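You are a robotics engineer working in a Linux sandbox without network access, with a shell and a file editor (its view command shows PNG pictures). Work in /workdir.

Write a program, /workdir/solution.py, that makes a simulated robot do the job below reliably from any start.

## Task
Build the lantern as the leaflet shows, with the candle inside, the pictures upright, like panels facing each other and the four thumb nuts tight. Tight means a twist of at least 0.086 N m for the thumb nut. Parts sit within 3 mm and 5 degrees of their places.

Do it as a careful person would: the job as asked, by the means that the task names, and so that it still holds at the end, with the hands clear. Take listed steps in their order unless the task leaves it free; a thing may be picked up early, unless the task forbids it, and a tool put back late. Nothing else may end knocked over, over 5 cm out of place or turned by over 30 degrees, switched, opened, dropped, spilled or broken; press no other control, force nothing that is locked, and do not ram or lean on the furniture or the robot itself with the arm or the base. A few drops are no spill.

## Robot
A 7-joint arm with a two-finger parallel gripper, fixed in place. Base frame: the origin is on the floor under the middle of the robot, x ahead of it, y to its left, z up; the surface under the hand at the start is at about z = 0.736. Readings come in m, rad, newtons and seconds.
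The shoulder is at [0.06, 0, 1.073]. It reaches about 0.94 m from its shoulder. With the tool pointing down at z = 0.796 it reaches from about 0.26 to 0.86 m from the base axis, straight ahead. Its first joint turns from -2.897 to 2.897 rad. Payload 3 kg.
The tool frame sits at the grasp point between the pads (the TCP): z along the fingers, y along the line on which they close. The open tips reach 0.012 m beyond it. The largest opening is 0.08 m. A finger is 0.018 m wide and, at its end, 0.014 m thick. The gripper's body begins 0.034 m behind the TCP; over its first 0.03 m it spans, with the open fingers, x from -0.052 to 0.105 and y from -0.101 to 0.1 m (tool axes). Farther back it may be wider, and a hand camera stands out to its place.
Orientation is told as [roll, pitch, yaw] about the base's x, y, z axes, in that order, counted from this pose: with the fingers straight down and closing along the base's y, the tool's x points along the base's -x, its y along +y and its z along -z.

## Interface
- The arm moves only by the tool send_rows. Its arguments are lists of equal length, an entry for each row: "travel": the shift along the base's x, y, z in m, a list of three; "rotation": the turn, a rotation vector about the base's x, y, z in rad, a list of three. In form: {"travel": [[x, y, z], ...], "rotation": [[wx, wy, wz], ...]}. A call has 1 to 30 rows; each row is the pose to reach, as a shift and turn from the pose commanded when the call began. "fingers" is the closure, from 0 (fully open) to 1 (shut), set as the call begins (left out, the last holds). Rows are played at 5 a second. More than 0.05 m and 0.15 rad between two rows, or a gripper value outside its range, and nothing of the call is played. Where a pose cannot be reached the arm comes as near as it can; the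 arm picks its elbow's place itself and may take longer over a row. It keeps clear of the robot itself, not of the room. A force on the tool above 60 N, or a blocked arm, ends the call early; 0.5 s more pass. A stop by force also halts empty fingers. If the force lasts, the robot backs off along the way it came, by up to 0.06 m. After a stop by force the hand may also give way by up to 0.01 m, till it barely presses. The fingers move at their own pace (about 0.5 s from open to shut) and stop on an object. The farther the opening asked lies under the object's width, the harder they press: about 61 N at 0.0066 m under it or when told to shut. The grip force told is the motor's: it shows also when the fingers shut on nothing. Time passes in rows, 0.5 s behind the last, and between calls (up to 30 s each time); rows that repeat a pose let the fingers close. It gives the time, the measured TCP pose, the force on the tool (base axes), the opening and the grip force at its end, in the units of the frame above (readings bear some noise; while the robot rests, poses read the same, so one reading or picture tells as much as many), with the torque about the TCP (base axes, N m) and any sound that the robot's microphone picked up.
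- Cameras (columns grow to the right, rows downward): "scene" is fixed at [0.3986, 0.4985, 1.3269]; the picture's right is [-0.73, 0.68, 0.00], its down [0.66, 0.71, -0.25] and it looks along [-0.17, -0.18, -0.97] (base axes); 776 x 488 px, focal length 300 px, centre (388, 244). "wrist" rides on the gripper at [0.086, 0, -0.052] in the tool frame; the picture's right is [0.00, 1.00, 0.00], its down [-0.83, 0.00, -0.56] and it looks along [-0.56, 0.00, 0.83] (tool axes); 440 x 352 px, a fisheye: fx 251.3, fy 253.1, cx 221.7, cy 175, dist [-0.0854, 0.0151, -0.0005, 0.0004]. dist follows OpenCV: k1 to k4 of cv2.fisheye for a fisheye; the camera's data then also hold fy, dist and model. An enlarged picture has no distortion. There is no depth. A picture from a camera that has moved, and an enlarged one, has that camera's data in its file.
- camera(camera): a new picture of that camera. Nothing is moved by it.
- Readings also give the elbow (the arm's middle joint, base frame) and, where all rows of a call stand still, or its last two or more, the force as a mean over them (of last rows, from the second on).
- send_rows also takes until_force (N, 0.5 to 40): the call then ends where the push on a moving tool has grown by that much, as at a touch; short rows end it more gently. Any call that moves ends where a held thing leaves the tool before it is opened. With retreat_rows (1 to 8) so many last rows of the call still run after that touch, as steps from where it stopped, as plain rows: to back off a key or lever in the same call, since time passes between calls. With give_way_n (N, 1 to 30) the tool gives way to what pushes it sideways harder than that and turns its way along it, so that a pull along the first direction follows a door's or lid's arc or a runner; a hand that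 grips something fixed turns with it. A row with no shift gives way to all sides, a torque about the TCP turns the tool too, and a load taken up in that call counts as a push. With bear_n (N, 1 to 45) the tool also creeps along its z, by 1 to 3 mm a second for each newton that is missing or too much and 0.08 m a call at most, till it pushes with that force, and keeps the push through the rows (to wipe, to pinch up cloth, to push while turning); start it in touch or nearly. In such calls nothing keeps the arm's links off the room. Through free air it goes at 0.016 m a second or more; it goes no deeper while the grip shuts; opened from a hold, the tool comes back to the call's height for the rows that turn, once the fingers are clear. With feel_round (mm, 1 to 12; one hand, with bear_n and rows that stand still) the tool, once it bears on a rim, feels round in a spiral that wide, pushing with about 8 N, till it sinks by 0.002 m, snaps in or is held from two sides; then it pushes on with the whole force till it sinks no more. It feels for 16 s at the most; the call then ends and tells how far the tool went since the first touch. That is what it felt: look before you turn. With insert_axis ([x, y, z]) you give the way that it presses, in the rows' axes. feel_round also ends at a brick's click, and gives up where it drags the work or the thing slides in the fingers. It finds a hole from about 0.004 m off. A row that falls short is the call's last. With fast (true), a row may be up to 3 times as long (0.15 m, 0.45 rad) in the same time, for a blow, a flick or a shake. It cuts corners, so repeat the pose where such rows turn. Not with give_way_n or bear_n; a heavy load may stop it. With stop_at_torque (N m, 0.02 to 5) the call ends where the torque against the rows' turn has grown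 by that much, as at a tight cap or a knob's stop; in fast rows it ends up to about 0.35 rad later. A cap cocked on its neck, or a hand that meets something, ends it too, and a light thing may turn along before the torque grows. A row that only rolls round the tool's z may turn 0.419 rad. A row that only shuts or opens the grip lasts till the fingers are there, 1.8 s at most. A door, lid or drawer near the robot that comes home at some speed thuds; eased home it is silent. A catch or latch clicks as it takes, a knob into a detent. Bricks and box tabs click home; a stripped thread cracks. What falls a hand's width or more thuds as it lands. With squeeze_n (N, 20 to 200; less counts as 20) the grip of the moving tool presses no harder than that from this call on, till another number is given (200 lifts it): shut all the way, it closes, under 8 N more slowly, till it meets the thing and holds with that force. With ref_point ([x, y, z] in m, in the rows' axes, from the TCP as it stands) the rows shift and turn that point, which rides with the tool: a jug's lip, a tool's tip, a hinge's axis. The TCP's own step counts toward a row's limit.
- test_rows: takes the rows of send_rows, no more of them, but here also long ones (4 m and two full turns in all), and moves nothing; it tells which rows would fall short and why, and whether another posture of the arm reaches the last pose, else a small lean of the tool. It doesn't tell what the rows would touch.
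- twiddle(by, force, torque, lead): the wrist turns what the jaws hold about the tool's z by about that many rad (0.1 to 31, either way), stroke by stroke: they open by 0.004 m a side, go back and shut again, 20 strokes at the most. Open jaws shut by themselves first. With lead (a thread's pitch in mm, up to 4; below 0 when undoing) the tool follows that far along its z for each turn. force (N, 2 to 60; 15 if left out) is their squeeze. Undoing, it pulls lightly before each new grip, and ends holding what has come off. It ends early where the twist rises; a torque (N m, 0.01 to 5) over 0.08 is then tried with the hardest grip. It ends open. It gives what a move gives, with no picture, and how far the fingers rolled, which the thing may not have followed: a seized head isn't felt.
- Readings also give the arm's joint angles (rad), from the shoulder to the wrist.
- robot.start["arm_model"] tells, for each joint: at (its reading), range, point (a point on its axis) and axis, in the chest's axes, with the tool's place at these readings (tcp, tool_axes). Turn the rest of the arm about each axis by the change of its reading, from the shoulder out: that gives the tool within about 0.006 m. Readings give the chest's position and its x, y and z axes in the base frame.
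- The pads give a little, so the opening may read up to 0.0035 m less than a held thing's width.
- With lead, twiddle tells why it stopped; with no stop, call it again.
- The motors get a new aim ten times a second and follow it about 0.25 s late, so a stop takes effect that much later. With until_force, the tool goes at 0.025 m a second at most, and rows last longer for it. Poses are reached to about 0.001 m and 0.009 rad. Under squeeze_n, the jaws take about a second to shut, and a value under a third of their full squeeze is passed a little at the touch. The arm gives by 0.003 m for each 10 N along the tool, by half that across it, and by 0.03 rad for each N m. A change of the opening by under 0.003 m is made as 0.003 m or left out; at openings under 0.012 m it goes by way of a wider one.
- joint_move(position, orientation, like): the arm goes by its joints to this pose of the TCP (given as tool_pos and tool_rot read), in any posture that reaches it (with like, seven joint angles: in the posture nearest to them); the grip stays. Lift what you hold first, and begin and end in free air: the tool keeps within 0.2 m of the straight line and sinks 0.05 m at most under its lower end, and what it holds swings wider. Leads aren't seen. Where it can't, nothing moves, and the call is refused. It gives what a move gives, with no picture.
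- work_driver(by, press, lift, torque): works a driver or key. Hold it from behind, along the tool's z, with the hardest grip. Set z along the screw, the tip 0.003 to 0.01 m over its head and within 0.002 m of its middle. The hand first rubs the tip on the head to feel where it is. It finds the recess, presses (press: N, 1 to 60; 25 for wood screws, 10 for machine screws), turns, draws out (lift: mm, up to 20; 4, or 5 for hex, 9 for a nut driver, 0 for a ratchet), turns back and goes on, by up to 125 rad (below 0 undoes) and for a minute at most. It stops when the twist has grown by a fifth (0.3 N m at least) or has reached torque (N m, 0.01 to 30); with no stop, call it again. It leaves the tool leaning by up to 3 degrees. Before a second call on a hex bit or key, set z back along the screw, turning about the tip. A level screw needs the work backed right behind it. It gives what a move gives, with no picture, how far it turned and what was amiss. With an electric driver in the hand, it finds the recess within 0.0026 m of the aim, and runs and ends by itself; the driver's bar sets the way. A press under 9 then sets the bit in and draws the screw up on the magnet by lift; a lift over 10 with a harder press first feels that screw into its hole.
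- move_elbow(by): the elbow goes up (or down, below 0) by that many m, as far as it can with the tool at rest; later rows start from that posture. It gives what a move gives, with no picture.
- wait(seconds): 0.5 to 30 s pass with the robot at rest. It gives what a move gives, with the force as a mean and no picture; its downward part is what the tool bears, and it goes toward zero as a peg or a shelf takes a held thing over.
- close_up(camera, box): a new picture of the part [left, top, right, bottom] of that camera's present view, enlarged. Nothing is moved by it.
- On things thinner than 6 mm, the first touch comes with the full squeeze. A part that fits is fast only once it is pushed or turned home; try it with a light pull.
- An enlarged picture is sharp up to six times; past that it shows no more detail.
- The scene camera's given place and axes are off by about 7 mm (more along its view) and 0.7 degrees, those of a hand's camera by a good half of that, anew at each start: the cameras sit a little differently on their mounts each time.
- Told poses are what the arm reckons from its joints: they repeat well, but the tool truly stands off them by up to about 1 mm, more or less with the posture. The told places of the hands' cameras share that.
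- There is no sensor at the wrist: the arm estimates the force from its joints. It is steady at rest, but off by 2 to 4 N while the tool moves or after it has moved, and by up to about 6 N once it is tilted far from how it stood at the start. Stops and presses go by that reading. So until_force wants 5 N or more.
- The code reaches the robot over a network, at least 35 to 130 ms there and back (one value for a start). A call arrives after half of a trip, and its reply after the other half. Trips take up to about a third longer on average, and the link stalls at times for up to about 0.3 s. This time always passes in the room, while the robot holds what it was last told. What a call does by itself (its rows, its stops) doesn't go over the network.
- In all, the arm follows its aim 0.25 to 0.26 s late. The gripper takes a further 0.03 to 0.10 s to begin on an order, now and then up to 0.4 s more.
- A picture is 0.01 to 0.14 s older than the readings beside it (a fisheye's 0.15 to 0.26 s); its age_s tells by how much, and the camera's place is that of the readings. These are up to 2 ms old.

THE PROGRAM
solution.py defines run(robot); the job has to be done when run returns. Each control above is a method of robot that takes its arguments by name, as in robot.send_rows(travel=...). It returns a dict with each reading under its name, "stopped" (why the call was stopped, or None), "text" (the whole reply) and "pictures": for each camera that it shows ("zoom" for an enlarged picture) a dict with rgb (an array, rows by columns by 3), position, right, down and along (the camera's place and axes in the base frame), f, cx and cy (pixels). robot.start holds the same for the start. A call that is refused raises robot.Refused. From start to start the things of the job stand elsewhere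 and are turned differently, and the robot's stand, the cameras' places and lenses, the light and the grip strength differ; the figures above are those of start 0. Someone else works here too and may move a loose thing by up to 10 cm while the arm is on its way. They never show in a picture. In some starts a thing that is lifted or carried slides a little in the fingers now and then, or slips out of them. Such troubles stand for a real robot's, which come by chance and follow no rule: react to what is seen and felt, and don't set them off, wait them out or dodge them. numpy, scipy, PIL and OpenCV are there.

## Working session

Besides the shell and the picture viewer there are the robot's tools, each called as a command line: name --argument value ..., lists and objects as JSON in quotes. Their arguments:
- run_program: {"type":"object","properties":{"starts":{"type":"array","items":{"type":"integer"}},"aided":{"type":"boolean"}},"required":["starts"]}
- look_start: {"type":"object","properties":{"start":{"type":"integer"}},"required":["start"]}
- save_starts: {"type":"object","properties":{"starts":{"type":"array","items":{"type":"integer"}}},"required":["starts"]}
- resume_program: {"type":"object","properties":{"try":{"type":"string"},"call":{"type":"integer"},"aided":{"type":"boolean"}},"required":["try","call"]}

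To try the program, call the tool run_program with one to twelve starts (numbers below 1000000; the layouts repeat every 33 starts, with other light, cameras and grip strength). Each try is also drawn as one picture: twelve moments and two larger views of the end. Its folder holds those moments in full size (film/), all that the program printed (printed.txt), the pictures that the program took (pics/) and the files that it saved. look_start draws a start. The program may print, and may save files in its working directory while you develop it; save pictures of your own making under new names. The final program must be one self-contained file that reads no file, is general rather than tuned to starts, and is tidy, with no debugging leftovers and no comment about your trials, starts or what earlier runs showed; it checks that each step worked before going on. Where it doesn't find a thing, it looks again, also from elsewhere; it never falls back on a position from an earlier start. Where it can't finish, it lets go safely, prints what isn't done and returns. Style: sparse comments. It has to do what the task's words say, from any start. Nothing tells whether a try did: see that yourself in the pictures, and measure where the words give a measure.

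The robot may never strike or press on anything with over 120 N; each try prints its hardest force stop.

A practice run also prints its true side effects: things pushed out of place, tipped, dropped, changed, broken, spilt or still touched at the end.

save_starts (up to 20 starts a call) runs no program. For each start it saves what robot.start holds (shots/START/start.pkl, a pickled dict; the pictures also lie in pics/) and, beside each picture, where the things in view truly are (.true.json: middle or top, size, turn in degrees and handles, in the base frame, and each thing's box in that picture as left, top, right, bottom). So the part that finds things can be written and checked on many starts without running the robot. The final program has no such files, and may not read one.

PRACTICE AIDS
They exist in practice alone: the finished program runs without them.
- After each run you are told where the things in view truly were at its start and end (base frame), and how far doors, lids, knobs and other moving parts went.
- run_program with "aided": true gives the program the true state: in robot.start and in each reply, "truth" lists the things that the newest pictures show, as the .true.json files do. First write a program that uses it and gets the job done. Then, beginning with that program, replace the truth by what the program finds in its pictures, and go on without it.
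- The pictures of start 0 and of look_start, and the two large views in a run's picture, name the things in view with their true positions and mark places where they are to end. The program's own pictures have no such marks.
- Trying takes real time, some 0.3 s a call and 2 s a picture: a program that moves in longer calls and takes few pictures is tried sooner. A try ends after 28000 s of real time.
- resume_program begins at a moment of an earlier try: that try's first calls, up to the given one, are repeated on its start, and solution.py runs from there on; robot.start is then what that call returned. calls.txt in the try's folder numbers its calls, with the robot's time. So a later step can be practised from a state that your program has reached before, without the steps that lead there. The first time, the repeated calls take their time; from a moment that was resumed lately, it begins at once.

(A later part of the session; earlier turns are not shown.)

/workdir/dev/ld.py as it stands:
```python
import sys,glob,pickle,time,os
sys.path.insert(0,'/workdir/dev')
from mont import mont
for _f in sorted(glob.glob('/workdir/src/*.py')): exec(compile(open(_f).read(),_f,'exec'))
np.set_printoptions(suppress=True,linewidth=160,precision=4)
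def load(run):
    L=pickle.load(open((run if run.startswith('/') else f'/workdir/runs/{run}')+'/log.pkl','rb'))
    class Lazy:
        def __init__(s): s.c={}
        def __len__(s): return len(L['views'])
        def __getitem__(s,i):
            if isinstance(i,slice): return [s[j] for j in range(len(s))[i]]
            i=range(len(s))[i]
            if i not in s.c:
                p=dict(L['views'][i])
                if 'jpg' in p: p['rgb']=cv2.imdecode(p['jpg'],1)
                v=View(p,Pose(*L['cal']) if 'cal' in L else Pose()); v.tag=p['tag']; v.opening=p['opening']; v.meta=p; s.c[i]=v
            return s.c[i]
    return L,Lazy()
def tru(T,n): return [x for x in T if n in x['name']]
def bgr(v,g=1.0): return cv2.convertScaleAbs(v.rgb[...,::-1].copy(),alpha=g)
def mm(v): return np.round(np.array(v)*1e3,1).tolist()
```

```bash
cd /workdir && cat src/55_site.py src/60_build.py; cat dev/hooks.py dev/build.sh dev/lg.sh dev/off.py dev/e0.py
```

```text
# ---------------------------------------------------------------- where to build

EASY_REACH = 0.38, 0.75
RIM = BASE.points[BASE.points[:, 2] == 0][::2]


def ways_to(scene, thing):
    """Maps with a bit for each good grip of a thing, set where the base's plate and its rods leave that grip free."""
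    chart, room = scene.chart, scene.room(*[other for other in scene.things if other is not scene.rack])
    grips = any_grips(thing) if thing.shape in (NUT, CANDLE) else top_grips(thing.shape, 0.2)
    options = [(thing.pose @ grip, span(thing.shape, grip) + SLACK, cost) for grip, cost in grips]
    costs = np.array([cost + strain(room, tool, opening) for tool, opening, cost in options])
    good = np.flatnonzero(costs <= min(max(AWKWARD, costs.min() + 0.5), 9))
    free = np.ones((max(1, len(good)), 2, chart.size, chart.size), bool)
    for layers, i in zip(free, good):
        points = robot_points(*options[i][:2])
        for layer, height in zip(layers, (PLATE, ROD_TOP)):
            layer[tuple(chart.cells(points[points[:, 2] < scene.z + height + 0.007]).T[::-1])] = False
            layer &= morph(layer, cv2.MORPH_ERODE, 0.012)
    return np.packbits(free, 0).swapaxes(0, 1)


def choose_site(scene, may_park):
    """The best pose for the base, with its rods in easy reach and no part cut off, or None if it is there.

    Parking it out of easy reach for a while can free a part that lies behind it."""
    base, chart, steps = scene.base, scene.chart, np.arange(-32, 33) * 0.01
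    moves = grid(steps, steps, np.arange(-8, 9) * 0.1)

    def placed(points):
        turned = (points[:, 0] + 1j * points[:, 1]) * np.exp(1j * (base.pose.yaw + moves[:, 2:]))
        return base.pose.p[:2] + moves[:, None, :2] + np.dstack([turned.real, turned.imag])

    bother = {thing: np.clip(least_strain(scene.room(thing), thing.shape, thing.pose, any_grips(thing)) - AWKWARD, 0, 8)
              for thing in [scene.candle] + scene.nuts if not thing.host}
    gaps = scene.room(base, *[thing for thing in bother if bother[thing] < 0.3]).gaps
    gap, inland = chart.read(np.array([gaps, scene.inland]), placed(RIM)).min(2)
    shift, reach = norm(moves[:, :2]) + 0.1 * np.abs(moves[:, 2]), norm(placed(RODS) - SHOULDER[:2])
    stretch = (np.abs(reach - np.clip(reach, *EASY_REACH)).max(1) / 0.027) ** 6
    if may_park and max(bother.values()) > 4:
        stretch = np.where((shift > 0) & (reach.min(1) < 0.79), np.minimum(stretch, 4), stretch)
    cost = stretch + shift + (shift > 0) * (0.6 + 0.015 / np.clip(gap, 1e-4, 0.05) + 0.008 / np.clip(inland + 0.005, 1e-4, 0.06))
    best = np.argsort(cost)[:10000]
    moves, cost = moves[best], cost[best]
    rim, rods = placed(RIM), placed(RODS)
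    for thing in [*bother, *scene.posts, *scene.panels, scene.roof]:
        low, high = ways_to(scene, thing)
        by_lantern = np.bitwise_and.reduce(chart.read(high, rim), 2).any(0)
        by_base = np.bitwise_and.reduce(np.dstack([chart.read(low, rim), chart.read(high, rods)]), 2).any(0)
        cost += ~by_lantern * 0.25 + ~by_base * bother[thing] if thing in bother else ~by_lantern * 8
    x, y, spin = moves[cost.argmin()]
    return upright(base.pose.p + [x, y, 0], base.pose.yaw + spin) if x or y or spin else None


# ---------------------------------------------------------------- the assembly

PITCH, THREAD = 0.001, 0.0055
GATES = {CANDLE: [PLATE - SEAT], POST: [ROD_TOP - SEAT, STUD_FOOT - SEAT, PLATE - SEAT], PANEL: [POST_TOP - PLATE],
         ROOF: [ROD_TOP - POST_TOP, STUD_FOOT - POST_TOP], NUT: [ROD_TOP - ROOF_TOP - THREAD]}


class Builder:
    def __init__(self, arm, scene):
        self.arm, self.scene, self.hand = arm, scene, Hand(arm, scene)

    def measure_base(self, spots=(), spin=0.0):
        """Measures the lantern anew, by its roof once that is on, and tells how far it has turned."""
        arm, scene, base = self.arm, self.scene, self.scene.base
        guide = scene.roof if scene.roof.host else base
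        views = [arm.look(guide.corners)] + [arm.look(base.pose.out(spot), 0.025) for spot in spots]
        for reach in (1, 3):
            free = freedoms(0.005 * reach, 0.005 * reach, 0.002, *[0.002 * (guide is base)] * 2, max(spin, 0.05 * reach))
            pose, share = fit(guide.shape, guide.pose, views, free, scene.shapes(guide), guide.pose.into(arm.tool.p))
            if share > SURE:
                break
        if share < LIKELY:
            raise Trouble("the base is not where it was")
        change = pose @ guide.pose.inv()
        scene.move(base, change @ base.pose)
        return abs(change.yaw)

    def measure_stud(self, top):
        pose, share = fit(STUD, Pose(top), [self.arm.look(top, 0.015)], freedoms(0.0015, 0.0015), self.scene.shapes(self.scene.base))
        return pose.p if share > LIKELY else top

    def measure_grooves(self, place):
        """The pose of a panel whose edges lie in the grooves of the two posts next to that place."""
        mouths = []
        for end in place.out(PANEL_HALF * [[1, 0, 0], [-1, 0, 0]]):
            post = min(self.scene.posts, key=lambda p: norm(p.pose.p - end))
            view = self.arm.look(post.pose.out(UP * POST_LENGTH), 0.024)
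            pose, share = fit(POST, post.pose, [view], freedoms(0.002, 0.002, rz=0.08), self.scene.shapes(post), step=0.0008)
            if share < LIKELY:
                raise Trouble("a post is not in its place")
            post.pose = pose
            mouths.append(min(pose.out(circle(0.0085, POST_LENGTH, 4)), key=lambda mouth: norm(mouth - place.p)))
        return upright(np.mean(mouths, 0), bearing(mouths[0] - mouths[1])).at_height(place.p[2])

    def target(self, slot):
        """Where the held part must go, from new pictures of the part and its place."""
        arm, hand, base = self.arm, self.hand, self.scene.base
        shape = hand.held.shape
        entry = GATES[shape][0]
        hover, spots = (base.pose @ slot @ hand.grip.inv()).raised(entry + 0.014), [slot.p + UP * entry]
        if shape is ROOF:
            hover = hover.shifted(-0.04 * hover.R[:, 0])
            spots = sorted(RODS + UP * ROD_TOP, key=lambda rod: norm(base.pose.out(rod) - hover.out(MOUNT.p)))[:2]
        hand.travel(hover)
        hand.sense_grip()
        self.measure_base(spots)
        if shape is PANEL:
            return self.measure_grooves(base.pose @ slot)
        mouth = base.pose.out(slot.p + UP * entry)
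        return upright(self.measure_stud(mouth) if shape is NUT else mouth, (base.pose @ slot).yaw).raised(-entry)

    def insert(self, things, slots):
        """Brings one of these things into one of these equivalent poses on the base and holds it there."""
        arm, hand, base, gates = self.arm, self.hand, self.scene.base, GATES[things[0].shape]
        loose = [thing for thing in things if thing.host is not base]
        if not loose:
            raise Trouble(f"no {things[0].name} is left")
        slot = base.pose.inv() @ hand.take_one(loose, [base.pose @ slot for slot in slots], gates[0] + 0.016)
        for _ in range(3):
            goal = self.target(slot)
            if strain(self.scene.room(hand.held), goal @ hand.grip.inv(), arm.opening, gates[0]) == np.inf:
                break
            short = hand.slide_in(goal, gates)
            if not short:
                hand.held.pose = base.pose @ slot
                return hand.held
            hand.lift(gates[0] + 0.014 - short)
        hand.put_away()
        raise Trouble(f"a {things[0].name} does not go in")

    def occupant(self, things, slot, tolerance):
        place = (self.scene.base.pose @ slot).out(things[0].shape.middle)
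        return next((t for t in things if t.standing and norm(t.middle - place) < tolerance), None)

    def install(self, things, slots):
        thing, base = self.occupant(things, slots[0], 0.002), self.scene.base
        if thing:
            thing.host = base
            return
        thing = self.insert(things, slots)
        self.hand.let_go()
        self.hand.lift(0.04)
        thing.host, view, free = base, self.arm.look(thing.corners), freedoms(0.0015, 0.0015, rz=0.02)
        for _ in range(2):
            pose, share = fit(thing.shape, thing.pose, [view], free, self.scene.shapes(thing))
            if share > LIKELY and norm(pose.p - thing.pose.p) < 0.0025:
                return
            with contextlib.suppress(Trouble):
                self.measure_base()
        thing.host = None
        raise Trouble(f"the {thing.name} does not sit right")

    def centre_on(self, nut):
        """Puts the open jaws round a nut on its stud, and tells its height over the roof."""
        arm, base = self.arm, self.scene.base
        if norm((arm.tool.p - nut.pose.out(UP * GRIP_HEIGHT[NUT])) * [1, 1, 0.4]) > 0.006:
            arm.open_to(WIDTH[NUT] + SLACK)
            self.hand.travel(tool_pose(nut.pose.out(UP * 0.05), bearing(nut.pose.p - SHOULDER) + ROLL_MIDDLE))
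        pose, share = fit(NUT, nut.pose.raised(-0.002), [arm.look(nut.corners, 0.012)], freedoms(0.004, 0.004, 0.005))
        if share < STILL_THERE:
            nut.host = None
            raise Trouble("a nut is not on its stud")
        self.scene.move(base, base.pose.shifted((pose.p - nut.pose.p) * [1, 1, 0]))
        arm.align(tool_pose(pose.out(UP * GRIP_HEIGHT[NUT]), yaw_and_lean(arm.aim)[0]), tolerance=0.0006)
        return base.pose.into(pose.p)[2] - ROOF_TOP

    def run_down(self, nut):
        arm = self.arm
        for force in (20, 20, 20, 25, 25, 30, 30):
            turns = self.centre_on(nut) / PITCH
            if not arm.twiddle(np.clip(2 * np.pi * turns + 5, 5, 24), force, 0.08, PITCH):
                continue
            if self.centre_on(nut) < 0.002:
                return
            arm.twiddle(-7, 30, 0.3, PITCH)
        raise Trouble("a nut does not run down")

    def tighten(self):
        torque = 0.17
        for _ in range(8):
            reached = self.arm.twiddle(0.2, 60, torque, PITCH)
            if self.measure_base(spin=0.25) > 0.05:
                torque = 0.11
            if reached:
                return
        raise Trouble("a nut does not come tight")

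    def screw_on(self, rod):
        nuts, slots = self.scene.nuts, [upright(rod + UP * (ROOF_TOP + THREAD), yaw) for yaw in TURNS]
        nut = self.occupant(nuts, slots[0], 0.008) or self.insert(nuts, slots)
        nut.host = self.scene.base
        if self.hand.held:
            self.hand.held = None
            self.arm.twiddle(6, 20, 0.08, PITCH)
        self.run_down(nut)
        self.tighten()
        self.hand.lift(0.04)

    def make_room(self, things):
        """Moves small things away that would be hard to take when their turn comes."""
        scene, hand, waiting = self.scene, self.hand, list(things)
        while waiting:
            waiting = [t for t in waiting if not t.host and hemmed_in(scene.later_room(t), t)]
            moved = hand.move_one(waiting)
            waiting = [t for t in waiting if moved and t is not moved]

    def bring_base(self):
        """While no post is on it, the base can be lifted to a better site by one of its rods."""
        scene, hand, base = self.scene, self.hand, self.scene.base
        for may_park in (True, False):
            scene.site = site = not any(post.host is base for post in scene.posts) and choose_site(scene, may_park)
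            if not site:
                return
            self.make_room([scene.candle] + scene.nuts)
            plan = hand.plan(base, rod_grips(), [(site, 0)])
            if not plan or np.any(scene.room(base).heights * scene.chart.patch(site.out(BASE.corners))):
                raise Trouble("the base cannot be brought within reach")
            hand.take(base, plan[0])
            hand.lift(0.025)
            hand.sense_grip()
            hand.set_down(site)
            scene.site = None
            self.measure_base()

    def steps(self):
        scene = self.scene
        yield "base", self.bring_base, ()
        yield "candle", self.install, ([scene.candle], [upright(UP * SEAT, yaw) for yaw in TURNS])
        yield "nuts", self.make_room, (scene.nuts,)
        rods = sorted(RODS, key=lambda rod: -norm(scene.base.pose.out(rod) - SHOULDER))
        for rod in rods:
            yield "posts", self.install, (scene.posts, [upright(rod + UP * SEAT, yaw) for yaw in TURNS[::6]])
        for pair, sides in (scene.panels[:2], TURNS[[0, 12]]), (scene.panels[2:], TURNS[[6, 18]]):
            for side in sides:
                yield "panels", self.install, (pair, [upright(0.052 * heading(side) + UP * PLATE, side + q) for q in (QUARTER, -QUARTER)])
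        yield "roof", self.install, ([scene.roof], [upright(UP * POST_TOP, yaw) for yaw in TURNS[::6]])
        for rod in rods + rods[:3]:
            yield "nuts", self.screw_on, (rod,)

    def free_hand(self):
        arm, hand = self.arm, self.hand
        arm.aim = arm.locate()
        if hand.held and arm.opening < WIDTH[hand.held.shape] / 2:
            self.scene.move(hand.held, (arm.tool @ hand.grip).at_height(self.scene.z))
            hand.held = None
        if not hand.held and arm.reply["finger_force"] > 3:
            arm.open_to(arm.opening + 0.01)
        arm.move(arm.aim.raised(0.02), rest=4)
        if hand.held:
            hand.put_away()

    def recover(self):
        self.free_hand()
        self.scene.look_again()
        self.bring_base()

    def give_up(self):
        """Lets go of anything held where it is borne, and lifts the hand clear."""
        arm = self.arm
        with contextlib.suppress(*arm.failures):
            self.free_hand()
        if self.hand.held:
            arm.lower(self.scene.z)
            self.hand.let_go()
        arm.move(arm.aim.at_height(self.scene.z + 0.3))

    def build(self):
        steps = self.steps()
        for name, action, arguments in steps:
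            for self.hand.doubts in range(5):
                try:
                    if self.hand.doubts:
                        self.recover()
                    action(*arguments)
                    break
                except self.arm.failures as trouble:
                    reason = trouble
            else:
                print(f"Not done: {', '.join(dict.fromkeys([name] + [step[0] for step in steps]))} ({reason}).")
                return self.give_up()
        self.hand.lift(0.12)
        print("The lantern is built and its four nuts are tight.")


def run(robot):
    arm = Arm(robot)
    try:
        Builder(arm, Scene(arm)).build()
    except arm.failures as trouble:
        print(f"The lantern is not built: {trouble}.")


import pickle as _pk, time as _tm, traceback as _tb, sys as _sys
np.set_printoptions(suppress=True,linewidth=200,precision=4)
TRUTH=[[]]; LOG=[]; FITS=[]; TAG=['']; _F=open('log.txt','w'); _T0=_tm.time(); NCALL=[0]; EXTRA={}
SHAPES=dict(BASE=BASE,POST=POST,ROOF=ROOF,CANDLE=CANDLE,NUT=NUT,PANEL=PANEL,RACK=RACK,FULL_RACK=FULL_RACK)
SHAPES.update({k:v for k,v in list(globals().items()) if isinstance(v,Shape)})
def log(*a): print('[%d %.0fs]'%(NCALL[0],_tm.time()-_T0),*a,file=_F,flush=True)
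def mm(v): return np.round(np.array(v)*1e3,1).tolist()
def tru(T,n): return [x for x in T if n in x['name']]
_shoot=Arm.shoot
def _sh(self,box):
    v=_shoot(self,box); v.n=len(LOG)
    LOG.append(dict(jpg=cv2.imencode('.jpg',v.rgb,[cv2.IMWRITE_JPEG_QUALITY,97,cv2.IMWRITE_JPEG_SAMPLING_FACTOR,cv2.IMWRITE_JPEG_SAMPLING_FACTOR_444])[1],f=v.f,cx=v.centre[0]+.5,cy=v.centre[1]+.5,position=v.told.p,right=v.told.R[:,0],down=v.told.R[:,1],along=v.told.R[:,2],opening=v.opening,tag=TAG[0],call=NCALL[0],box=list(box)))
    EXTRA['cal']=(self.correction.p,self.correction.R)
    return v
Arm.shoot=_sh
def _nm(s): return next((k for k,v in SHAPES.items() if v is s),None)
_fit=fit
def fit(shape,pose,views,free,others=(),pivot=(0,0,0),**k):
    r=_fit(shape,pose,views,free,others,pivot,**k); who=_sys._getframe(1).f_code.co_name
    if len(views)<8 and not who.startswith('<') and who!='find_rack':
        FITS.append(dict(shape=_nm(shape),start=(pose.p,pose.R),pose=(r[0].p,r[0].R),share=r[1],views=[v.n for v in views],hand=norm(views[0].tool.p)==0,who=who,free=free,pivot=pivot,k=k,others=[(_nm(s),p.p,p.R) for s,p in others]))
        log('  fit#%d'%(len(FITS)-1),who,_nm(shape),'%.2f'%r[1],mm(r[0].out(pivot)-pose.out(pivot)),mm(turn_of(r[0].R@pose.R.T)))
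    return r
class _Spy:
    def __init__(s,r):
        s._r=r; s.start=dict(r.start)
        if 'wrist' not in s.start.get('pictures',{}): s.start['pictures']={'wrist':_pk.load(open('/workdir/shots/0/start.pkl','rb'))['pictures']['wrist']}
    def __getattr__(s,n):
        f=getattr(s._r,n)
        if n in('start','Refused'): return f
        def g(**k):
            NCALL[0]+=1; r=f(**k)
            if r.get('truth'): TRUTH[0]=r['truth']; EXTRA.setdefault('truths',[]).append((NCALL[0],r['truth']))
            if 'tool_pos' in r:
                o={a:(round(b,3) if isinstance(b,float) else b) for a,b in k.items() if a not in('travel','rotation')}
                if (r['stopped'] and 'as much as was asked' not in r['stopped']) or n!='send_rows' or 'squeeze_n' in o or 'bear_n' in o: log('   ',n,o,'stop:',(r['stopped'] or '')[:(50 if 'until_force' in k else 250)],'F',r['contact_force'],'T',r['ft_torque'],'w',r['grip_width'],r['text'].split(']]')[-1][:400].replace('\n',' ') if not r['stopped'] and n!='twiddle' else '')
                for key in r:
                    if key not in('stopped','text','time','tool_pos','tool_rot','contact_force','mean force','ft_torque','grip_width','finger_force','joint angles','elbow','truth','pictures','chest position','chest axes','strokes') and not key.startswith(('joints allow','stopped')): log('    KEY',key,r[key])
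                if abs(r['joint angles'][2])>1.0: log('    q',r['joint angles'])
                EXTRA.setdefault('texts',[]).append((NCALL[0],r['text']))
            return r
        return g
def _trace(cls,name,show=None):
    if not hasattr(cls,name): return
    f=getattr(cls,name)
    def g(self,*a,**k):
        if not show: log(name,*[x.name for x in a if isinstance(x,Thing)])
        try: r=f(self,*a,**k)
        except Trouble as e:
            if not hasattr(e,'seen'): log('TROUBLE',name,e); e.seen=1
            raise
        if show: show(self,r,*a,**k)
        return r
    setattr(cls,name,g)
for _c in (Builder,Hand,Scene):
    for _n,_v in list(vars(_c).items()):
        if callable(_v) and _n not in('shapes','room','add','travel','plan','sense_grip','measure_base','__init__','load','free_spots','move','match','taken','sightings','let_go','withdraw','take_one','gaps','plan_standing','plan_move','lift','occupant','measure_stud','insert','plan_lying','later_room','stands','shadows','look_at_base','steps','check','centre_on','follow_lantern','measure','loose','measure_grooves','target','slide_in','release','free_hand','move_one','survey','run_down','tighten'): _trace(_c,_n)
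def _s(self,r,goal,point=(0,0,0),tolerance=1):
    if tolerance<.0007: log('    ALIGNED tool-axes',mm((self.tool.out(point)-goal.out(point))@goal.R),mm(turn_of(self.tool.R@goal.R.T)@goal.R)); self._g=(goal,point)
_trace(Arm,'align',_s)
def _m(self,r,z,*g,**k): log('    LOWER short %.1f at %.1f'%(r*1e3,(self.tool.p[2]-z)*1e3),self.reply['contact_force'])
_trace(Arm,'lower',_m)
def _f(self,r,*g,**k):
    if hasattr(self,'_g'): goal,points=self._g; log('    WIGGLED',g,mm((self.tool.out(points)-goal.out(points))@goal.R))
_trace(Arm,'wiggle',_f)
def _sg(self,r,*a):
    t=self.held; T=tru(TRUTH[0],t.name)
    if not T: return
    x=min(T,key=lambda x:norm(t.middle-x['centre']))
    log('    GRIP',t.name,'mid',mm(self.grip.out(t.shape.middle)),'true-est',mm((x['centre']-t.middle)@self.arm.tool.R))
_trace(Hand,'sense_grip',_sg)
_trace(Builder,'centre_on',lambda s,r,*a: log('    GAP',mm(r)))
_trace(Scene,'sightings',lambda s,r,t,rest,per,z: log('    sight',t.name,'tilt %.1f dz %.3f'%(rest.tilt,z-s.z),[round(float(x[1]),2) for x in r]))
def _mt(s,r,t,*a):
    if _sys._getframe(2).f_code.co_name in('look_again','__init__'): log('    match',t.name,'%.2f'%r[1],mm(r[0].out(t.shape.middle)-t.middle))
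_trace(Scene,'match',_mt)
def _dump(sc):
    d=dict(vars(sc)); d.pop('arm'); d.pop('views',0)
    class P(_pk.Pickler):
        def persistent_id(s,o): return _nm(o) if isinstance(o,Shape) else o.__name__ if any(o is c for c in (Thing,Pose,Chart)) else None
    with open('ck%d.pkl'%NCALL[0],'wb') as f: P(f).dump((d,sc.arm.correction,sc.arm.aim,{k:v for k,v in sc.arm.lens.items() if k!='rgb'}))
def restore(robot,run,call):
    class U(_pk.Unpickler):
        def persistent_load(s,n): return globals()[n]
    d,cal,aim,lens=U(open('/workdir/runs/%s/ck%d.pkl'%(run,call),'rb')).load()
    a=Arm(robot); a.correction,a.aim,a.lens=cal,aim,lens; sc=Scene.__new__(Scene); vars(sc).update(d); sc.arm=a; NCALL[0]=call
    return Builder(a,sc)
def _ck(cls,name):
    f=getattr(cls,name)
    def g(self,*a,**k):
        _dump(self.scene); r=f(self,*a,**k); _dump(self.scene); return r
    setattr(cls,name,g)
for _n in('install','screw_on','bring_base'): _ck(Builder,_n)
def _p(self,r,thing,*a,**k):
    log('  plan',thing.name,None if not r else 'tilt %.2f/%.2f clear %.3f/%.3f'%(np.pi-(thing.pose@r[0]).tilt,np.pi-(r[1]@r[0]).tilt,*[self.scene.room(thing).clearance(t@r[0],WIDTH[thing.shape]+.01) for t in(thing.pose,r[1])]))
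_trace(Hand,'plan',_p)
_si=Scene.__init__
def _init(self,arm):
    _si(self,arm); T=arm.robot.start.get('truth')
    log('scene z %.4f'%self.z,'nuts',len(self.nuts),'cal',mm(arm.correction.p),mm(turn_of(arm.correction.R)))
    EXTRA['scene']=dict(z=self.z,middle=self.middle,facing=self.facing,fixed=self.fixed,inland=np.float32(self.inland),things=[(t.name,_nm(t.shape),t.pose.p,t.pose.R) for t in self.things])
    if T: log('errors',[(t.name,round(float(1e3*min([norm(t.middle-x['centre']) for x in tru(T,t.name)],default=0)),1))[1] for t in self.things])
Scene.__init__=_init
_run=run
def main(robot): _run(robot)
def run(robot):
    try: main(_Spy(robot))
    except Exception as e: log(_tb.format_exc()); print('EXC',repr(e))
    finally: _pk.dump(dict(views=LOG,fits=FITS,truth=robot.start.get('truth'),**EXTRA),open('log.pkl','wb'))
#!/bin/sh
cd /workdir
if [ -z "$1" ]; then cat src/*.py > solution.py; else cat src/*.py dev/hooks.py dev/$1.py > solution.py; fi
python3 -m py_compile solution.py
#!/bin/sh
# lg.sh RUN from to : compact log between calls
awk -v a=${2:-0} -v b=${3:-99999} '{c=substr($1,2)+0; if(c>=a&&c<=b)print}' /workdir/runs/$1/log.txt | grep -v -E " q \[|match [a-z]+ 0.[6-9]|move_one|\] survey|squeeze_n|KEY fingers" | sed -E 's/ [0-9]+s\] +/] /; s/, / /g; s/-0.0 /0 /g; s/0\.0([] ])/0\1/g' | sed -E "s/ T \[[^]]*\]//; s/the twist at the wrist//; s/.insert_axis.: \[0 0 -1\]//" | awk '/sense_grip/{n++; if(n%3==2)next}1' | cut -c1-${W:-150}
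from viz import *
SHAPES={k:v for k,v in list(globals().items()) if isinstance(v,Shape)}
def _nm(s): return next((k for k,v in SHAPES.items() if v is s),None)
def ck(path):
    class U(pickle.Unpickler):
        def persistent_load(s,n): return globals()[n]
    d,cal,aim,lens=U(open(path,'rb')).load(); sc=Scene.__new__(Scene); vars(sc).update(d); sc.arm=None; sc.site=None
    for t in sc.things:
        if not hasattr(t,'host'): t.host=sc.rack if t.name in('post','panel') else None
    return sc
def dump(sc,path):
    d=dict(vars(sc)); d.pop('arm'); d.pop('views',0)
    class P(pickle.Pickler):
        def persistent_id(s,o): return _nm(o) if isinstance(o,Shape) else o.__name__ if any(o is c for c in (Thing,Pose,Chart)) else None
    with open(path,'wb') as f: P(f).dump((d,None,None,None))
def plot(sc,extra=()):
    h=sc.room().heights; im=cv2.applyColorMap(np.uint8(np.clip(np.sqrt(h/.28)*255,0,255)),cv2.COLORMAP_VIRIDIS); im[(sc.inland<0)&(h==0)]=0
    c=tuple(int(v) for v in (SHOULDER[:2]-sc.chart.corner)/CELL)
    for r in (.38,.78): cv2.circle(im,c,int(r/CELL),(255,255,255),1)
    for pts in extra: cv2.polylines(im,[sc.chart.cells(pts)],True,(0,0,255),2)
    return im[::-1][40:-40,40:-40].copy()
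if __name__=='__main__':
    for s in S:
        L,V,T,K,pts=get(s); setcal(V,Pose())
        class A:
            tool=Pose()
            def shut(s,n):pass
            def look(s,*a): return V[-1]
        Scene.find_rack=lambda s:(K,V[3:5]); Scene.survey=lambda s:V[5:-1]
        sc=Scene(A()); dump(sc,f'/workdir/scenes/{s}.pkl'); print(s,len(sc.nuts))
```

```bash
cd /workdir && for s in 18 23 27 31; do echo == $s; grep -n -E "TROUBLE|plan |screw_on|make_room|bring_base" runs/030_start$s/log.txt | grep -v -E "plan (post|panel|roof)" | cut -c1-110 | tail -32; done; cat runs/030_start24/log.txt | cut -c1-150
```

```text
== 18
288:[470 1222s]   plan nut tilt 0.19/1.38 clear 0.008/0.004
303:[496 1298s]   plan nut tilt 0.00/0.00 clear 0.002/0.008
337:[548 1609s] screw_on
338:[548 1609s]   plan nut None
339:[548 1609s]   plan nut None
340:[548 1611s]   plan nut tilt 0.38/0.38 clear 0.008/0.028
355:[572 1643s]   plan nut tilt 0.19/1.38 clear 0.008/0.004
370:[591 1675s]   plan nut tilt 0.00/0.00 clear 0.002/0.008
405:[639 2007s] screw_on
406:[639 2007s]   plan nut None
407:[639 2007s]   plan nut None
408:[639 2007s] TROUBLE screw_on there is no way to take a nut
414:[667 2033s] bring_base
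415:[667 2033s] screw_on
416:[667 2033s]   plan nut None
417:[667 2034s]   plan nut None
418:[667 2034s] TROUBLE screw_on there is no way to take a nut
424:[695 2060s] bring_base
425:[695 2060s] screw_on
426:[695 2060s]   plan nut None
427:[695 2060s]   plan nut None
428:[695 2060s] TROUBLE screw_on there is no way to take a nut
434:[723 2088s] bring_base
435:[723 2088s] screw_on
436:[723 2088s]   plan nut None
437:[723 2088s]   plan nut None
438:[723 2088s] TROUBLE screw_on there is no way to take a nut
444:[751 2116s] bring_base
445:[751 2116s] screw_on
446:[751 2117s]   plan nut None
447:[751 2117s]   plan nut None
448:[751 2117s] TROUBLE screw_on there is no way to take a nut
== 23
405:[641 1788s] screw_on
406:[641 1788s]   plan nut tilt 0.19/1.38 clear 0.004/0.004
418:[653 1802s] TROUBLE set_down the arm was stopped on its way
427:[682 1831s] bring_base
428:[682 1831s] screw_on
429:[682 1831s]   plan nut None
430:[682 1831s]   plan nut tilt 0.19/1.38 clear 0.034/0.004
441:[702 1864s]   plan nut tilt 0.00/0.00 clear 0.002/0.008
481:[761 2254s] screw_on
482:[761 2254s]   plan nut None
483:[761 2254s]   plan nut None
484:[761 2254s] TROUBLE screw_on there is no way to take a nut
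490:[789 2281s] bring_base
491:[789 2281s] screw_on
492:[789 2281s]   plan nut None
493:[789 2281s]   plan nut None
494:[789 2281s] TROUBLE screw_on there is no way to take a nut
500:[817 2310s] bring_base
501:[817 2310s] screw_on
502:[817 2310s]   plan nut None
503:[817 2310s]   plan nut None
504:[817 2310s] TROUBLE screw_on there is no way to take a nut
514:[846 2338s] bring_base
515:[846 2338s] screw_on
516:[846 2338s]   plan nut None
517:[846 2339s]   plan nut None
518:[846 2339s] TROUBLE screw_on there is no way to take a nut
529:[875 2365s] bring_base
530:[875 2365s] screw_on
531:[875 2365s]   plan nut None
532:[875 2365s]   plan nut None
533:[875 2365s] TROUBLE screw_on there is no way to take a nut
== 27
384:[566 1330s]   plan nut tilt 0.19/1.38 clear 0.004/0.004
399:[586 1362s]   plan nut tilt 0.00/0.00 clear 0.002/0.008
431:[631 1635s] screw_on
432:[631 1635s]   plan nut None
433:[631 1635s]   plan nut None
434:[631 1637s]   plan nut tilt 0.00/0.00 clear 0.022/0.022
449:[652 1671s]   plan nut tilt 0.19/1.38 clear 0.034/0.004
464:[671 1702s]   plan nut tilt 0.00/0.00 clear 0.002/0.008
501:[737 2050s] screw_on
502:[737 2050s]   plan nut None
503:[737 2052s]   plan nut tilt 0.19/0.19 clear 0.008/0.022
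515:[749 2066s] TROUBLE set_down the arm was stopped on its way
535:[780 2113s] bring_base
536:[780 2113s] screw_on
537:[780 2113s]   plan nut None
538:[780 2114s]   plan nut None
539:[780 2114s] TROUBLE screw_on there is no way to take a nut
548:[809 2151s] bring_base
549:[809 2151s] screw_on
550:[809 2151s]   plan nut None
551:[809 2151s]   plan nut None
552:[809 2151s] TROUBLE screw_on there is no way to take a nut
558:[837 2181s] bring_base
559:[837 2181s] screw_on
560:[837 2181s]   plan nut None
561:[837 2181s]   plan nut None
562:[837 2181s] TROUBLE screw_on there is no way to take a nut
572:[866 2209s] bring_base
573:[866 2209s] screw_on
574:[866 2209s]   plan nut None
575:[866 2210s]   plan nut None
576:[866 2210s] TROUBLE screw_on there is no way to take a nut
== 31
305:[453 1186s]   plan nut tilt 0.76/0.81 clear 0.019/0.004
316:[471 1216s]   plan nut tilt 0.00/0.00 clear 0.002/0.008
348:[522 1517s] screw_on
349:[522 1517s]   plan nut None
350:[522 1517s]   plan nut None
351:[522 1518s]   plan nut tilt 0.19/0.19 clear 0.008/0.034
368:[544 1550s]   plan nut tilt 0.19/1.38 clear 0.014/0.004
385:[567 1590s]   plan nut tilt 0.00/0.00 clear 0.002/0.008
420:[617 1929s] screw_on
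421:[617 1929s]   plan nut None
422:[617 1930s]   plan nut tilt 0.38/0.38 clear 0.008/0.022
425:[621 1936s] TROUBLE take the nut is not where it was
444:[650 1996s] bring_base
445:[650 1996s] screw_on
446:[650 1996s]   plan nut None
447:[650 1996s]   plan nut None
448:[650 1996s] TROUBLE screw_on there is no way to take a nut
454:[678 2035s] bring_base
455:[678 2035s] screw_on
456:[678 2035s]   plan nut None
457:[678 2035s]   plan nut None
458:[678 2035s] TROUBLE screw_on there is no way to take a nut
464:[706 2061s] bring_base
465:[706 2061s] screw_on
466:[706 2061s]   plan nut None
467:[706 2061s]   plan nut None
468:[706 2061s] TROUBLE screw_on there is no way to take a nut
478:[735 2090s] bring_base
479:[735 2090s] screw_on
480:[735 2090s]   plan nut None
481:[735 2091s]   plan nut None
482:[735 2091s] TROUBLE screw_on there is no way to take a nut
[0 0s] find_rack
[15 23s] TROUBLE find_rack the rack was not found
```

```bash
cd /workdir && ls runs/030_start24 runs/030_start24/pics; cat dev/t11.py; cat dev/sf.py; cat dev/viz.py | head -30
```

```text
runs/030_start24:
calls.txt
film
film.png
log.pkl
log.txt
pics
printed.txt
solution.py

runs/030_start24/pics:
000_scene.json
000_scene.png
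000_wrist.json
000_wrist.png
004_zoom.json
004_zoom.png
006_zoom.json
006_zoom.png
009_zoom.json
009_zoom.png
011_zoom.json
011_zoom.png
014_zoom.json
014_zoom.png
016_zoom.json
016_zoom.png
019_zoom.json
019_zoom.png
"""dry run of the planner on saved scenes"""
from off import *
def dry(sc):
    out=[]
    class A:
        aim=tool_pose(sc.middle+UP*.35,bearing(sc.middle)); opening=.03
        def glide(s,*g,**k):
            s.top=max(p.p[2] for p in g); s.short=max(norm(within_reach(p).p-p.p) for p in g); s.aim=g[-1]
            if s.short>.003: out.append('SHORT%.0f'%(s.short*1e3))
        def raise_elbow(s):pass
    a=A(); b=Builder(a,sc); h=b.hand
    def clr(t,tool): return sc.room(t).clearance(tool,WIDTH[t.shape]+.012)*1e3
    def take(t,g):
        a.opening=WIDTH[t.shape]+SLACK; h.travel((t.pose@g).raised(.04)); a.aim=t.pose@g; a.opening=WIDTH[t.shape]
        out.append('%s(%.0f°,%.0f'%(t.name[:3] if t.shape is not NUT or t.standing else 'n%d'%sc.nuts.index(t),np.degrees(np.pi-a.aim.tilt),clr(t,a.aim))); h.held,h.grip,t.host=t,g.inv(),None
    def sd(goal):
        t=h.held; h.travel((goal@h.grip.inv()).raised(.02)); tool=goal@h.grip.inv()
        out.append('>%.0f°,%.0f h%.0f d%.0f %s)'%(np.degrees(np.pi-tool.tilt),clr(t,tool),(a.top-tool.p[2])*1e3,norm(goal.p-t.pose.p)*1e3,'up' if goal.tilt<.5 else 'LIE'))
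        t.pose=goal; h.held=None; a.aim=tool.raised(.04)
    h.take=take; h.set_down=sd; h.sense_grip=lambda:0; b.measure_base=lambda *a:0
    im=None; olds=[]
    try:
        for name,act,args in b.steps():
            if name=='base': olds.append(sc.base.pose.out(SQUARE*.07)); act(*args); im=plot(sc,olds)
            elif act==b.make_room: act(*args); out.append('|')
            else:
                if act==b.screw_on: args=sc.nuts,[upright(args[0]+UP*(ROOF_TOP+THREAD),y) for y in TURNS]
                if b.occupant(args[0],args[1][0],.002): continue
                s=sc.base.pose.inv()@h.take_one([t for t in args[0] if t.host is not sc.base],[sc.base.pose@q for q in args[1]],GATES[args[0][0].shape][0]+.016); t=h.held; tool=sc.base.pose@s@h.grip.inv(); h.travel(tool.raised(GATES[t.shape][0]+.014))
                out.append('>%.0f°,%.0f)'%(np.degrees(np.pi-tool.tilt),clr(t,tool))); t.pose,t.host=sc.base.pose@s,sc.base; h.held=None; a.aim=tool.raised(.04)
    except Trouble as e: out.append('TROUBLE %s'%e)
    import re
    if not os.environ.get('FULL'): return 'moves %d'%sum('(' in o for o in out)+' early '+''.join(o[:2] for o in out[:out.index('|') if '|' in out else 99] if '(' in o)+' tight %d '%sum(bool(re.search(r'°,[02]\b',o)) for o in out)+' '.join(o for o in out if o[0] in 'ST'),im if im is not None else plot(sc)
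    return re.sub(r'(pos|pan|roo|nut)\([026]°,(4|8|14|22|34)>[06]°,(8|14|22|34)\) ?','',' '.join(out).replace(' >','>')),im if im is not None else plot(sc)
def scene(s):
    n,_,k=str(s).partition(':'); sc=ck(f'/workdir/scenes/{n}.pkl')
    if k:
        rng=np.random.default_rng([int(n),int(k)]); t=([sc.candle]*3+sc.nuts+[sc.base,sc.roof])[rng.integers(9)]; gaps=sc.room(t).gaps
        for _ in range(300):
            p=t.pose.turned(UP*rng.uniform(-1,1)).shifted(rng.uniform(.04,.1)*heading(rng.uniform(0,7))); c=p.out(np.vstack([t.shape.points,t.shape.corners]))
            if sc.chart.read(np.minimum(gaps,sc.inland),c).min()>.012 and norm((p.p-SHOULDER)[:2])<.865: t.pose=p; break
    return sc
if __name__=='__main__':
    ims=[]; names=sys.argv[1:] or S
    for s in names:
        t=time.time(); o,im=dry(scene(s)); print(s,round(time.time()-t),o,flush=True); ims.append(im)
    mont(ims,4,'/workdir/v/a.png',.8,names)
"""sf.py RUN ids... [RUN ids...]: draws logged fits (vN = plain view N, sN = start pose of fit N, eN with edges) into v/a.png"""
from viz import *
ims=[];lab=[]
for a in sys.argv[1:]:
    if 'start' in a: L,V=load(a); continue
    if a[0]=='v': ims.append(bgr(V[int(a[1:])],1.4)); lab.append(a+' c%d'%V[int(a[1:])].meta['call']); continue
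    f=L['fits'][int(a.strip('se'))]
    for n in f['views']:
        v=V[n].in_hand() if f['hand'] else V[n]
        ims.append(draw(v,[(globals()[f['shape']] if f['shape'] else pads_shape(.016),Pose(*f['start' if 's' in a else 'pose']))],float(os.environ.get('G',1.4)),'e' in a,others=[(globals()[s],Pose(p,R)) for s,p,R in f['others']])); lab.append('#%s v%d %.2f'%(a,n,f['share']))
mont(ims,min(int(os.environ.get('C',4)),len(ims)),'/workdir/v/a.png',float(os.environ.get('Z',1 if len(ims)<=4 else .9)),lab)
from ld import *
def draw(v,items,g=1.4,edges=False,others=()):
    im=bgr(v,g)
    if edges:
        c,r=np.rint(v.edges[0]).astype(int).T; im[r,c]=(255,160,0)
    for sh,po in items:
        t=Trace(sh,po,v,others)
        if not len(t.points): continue
        t.place(po,freedoms(x=1),np.zeros(3)); d=t.misses()[1]
        for u,e in zip(t.pixels,d): cv2.circle(im,tuple(np.rint(u*16).astype(int)),16,(0,255,0) if e<1.5 else (255,0,255),-1,cv2.LINE_AA,4)
    return im
def setcal(V,c):
    for v in V: v.eye=v.told@c
S=[0,1,3,5,9,13,16,20,21,25,26,30]
def P(t): return upright(t['centre'][:2]+[t['foot_top_z'][0]],np.radians(t['yaw']))
def get(s):
    L,V=load(f'010_start{s}'); p,R,pts=pickle.load(open(f'/workdir/runs/010_start{s}/cal.pkl','rb')); setcal(V,Pose(p,R)); T=L['truth']
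    red=tru(T,'red')[0]; z=tru(T,'base')[0]['foot_top_z'][0]
    K=upright(red['centre'][:2]+[z],np.radians(red['yaw']))@Pose([-.035,.0687,0])
    return L,V,T,K,pts
```

```bash
cd /workdir && python3 dev/sf.py 030_start24 v0 v1 v2 v3 v4 v5 v6; W=260 dev/lg.sh 030_start23 641 682; echo; W=260 dev/lg.sh 030_start27 737 780; echo; W=200 dev/lg.sh 030_start31 617 650; grep -n -i "force\|leant" runs/030_start19/log.txt | grep -v "until_force\|twiddle" | cut -c1-400
```

```text
[641] screw_on
[641] plan nut tilt 0.19/1.38 clear 0.004/0.004
[641] take nut
[644] fit#119 take NUT 0.82 [-0.5 -1.1 0] [0 0 -33.6]
[648] LOWER short 0 at 0.1 [1.9 0.7 0.4]
[652] fit#120 sense_grip NUT 0.73 [0.3 -0.7 -0.3] [0 0 0]
[652] fit#122 sense_grip NUT 0.86 [-0.1 0 0.1] [0 0 -0]
[652] GRIP nut mid [0.7 -0.2 6.9] true-est [-0.1 0.7 0.6]
[652] set_down
[653] send_rows {} stop: stopped in row 12: the held thing left the tool; the commanded pose is now the measured one F [-0.1 -0.1 -0.9] w 0 
[653] KEY heard thud
[653] TROUBLE set_down the arm was stopped on its way
[653] recover
[656] look_again
[682] match nut 0.05 [0.8 3.2 0]
[682] find
[682] sight nut tilt 1.6 dz 0.000 [0.57]
[682] bring_base
[682] screw_on
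[682] plan nut None
[682] plan nut tilt 0.19/1.38 clear 0.034/0.004
[682] take nut

[737] screw_on
[737] plan nut None
[737] plan nut tilt 0.19/0.19 clear 0.008/0.022
[737] take nut
[740] fit#151 take NUT 0.78 [-0.3 0.7 0] [0 0 -7.2]
[744] LOWER short -0.4 at -0.2 [1.2 1.4 2.2]
[748] fit#152 sense_grip NUT 0.79 [0.3 -0.9 -0.4] [0 0 0]
[748] fit#154 sense_grip NUT 0.88 [-0.1 0 0] [0 0 0]
[748] GRIP nut mid [-1.6 -0.3 7.8] true-est [3.1 0 -2.3]
[748] set_down
[749] send_rows {} stop: stopped in row 6: the held thing left the tool; the commanded pose is now the measured one F [0.8 0 1.4] w 0 
[749] KEY heard thud
[749] TROUBLE set_down the arm was stopped on its way
[749] recover
[752] look_again
[758] move_elbow {'by': 0.2} stop:  F [1.1 1.8 0.3] w 0.0099 
[758] KEY out of reach approached as far as the arm can row 1
[768] move_elbow {'by': 0.2} stop:  F [-0.4 1.1 0.7] w 0.0099 
[768] KEY out of reach approached as far as the arm can row 1
[780] match nut 0.41 [-0.3 -2.6 0]
[780] find
[780] sight nut tilt 1.6 dz 0.000 []
[780] sight nut tilt 0 dz 0.000 [0.35]
[780] sight nut tilt 1.6 dz 0.008 [0.35]
[780] sight nut tilt 0 dz 0.008 []
[780] sight nut tilt 1.6 dz 0.024 []
[780] sight nut tilt 0 dz 0.024 [0.54]
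[780] sight nut tilt 1.6 dz 0.153 []
[780] sight nut tilt 0 dz 0.153 []
[780] bring_base
[780] screw_on
[780] plan nut None
[780] plan nut None
[780] TROUBLE screw_on there is no way to take a nut
[780] recover

[617] screw_on
[617] plan nut None
[617] plan nut tilt 0.38/0.38 clear 0.008/0.022
[617] take nut
[621] fit#148 take NUT 0.07 [3.6 -6.1 0] [0 0 -245.5]
[621] TROUBLE take the nut is not where it was
[621] recover
[623] look_again
[638] move_elbow {'by': 0.2} stop:  F [0.7 0.1 -2.6] w 0.0434 
[638] KEY out of reach approached as far as the arm can row 1
[650] match nut 0.16 [-0.9 -7.7 0]
[650] find
[650] sight nut tilt 1.6 dz 0.000 [0.49]
[650] sight nut tilt 0 dz 0.000 [0.37 0.43]
[650] sight nut tilt 1.6 dz 0.008 [0.3]
[650] sight nut tilt 0 dz 0.008 [0.33 0.34]
[650] sight nut tilt 1.6 dz 0.024 [0.32]
[650] sight nut tilt 0 dz 0.024 []
[650] sight nut tilt 1.6 dz 0.152 [0.31]
[650] sight nut tilt 0 dz 0.152 [0.48]
[650] bring_base
[650] screw_on
[650] plan nut None
[650] plan nut None
[650] TROUBLE screw_on there is no way to take a nut
[650] recover
458:[742 2117s]     send_rows {} stop: stopped in row 2: the force on the tool passed its limit at 74 N (the readings are from after the stop); the commanded pose is now the measured one F [-0.9, -0.8, 4.3] T [0.2, -0.07, 0.01] w 0.0 
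```

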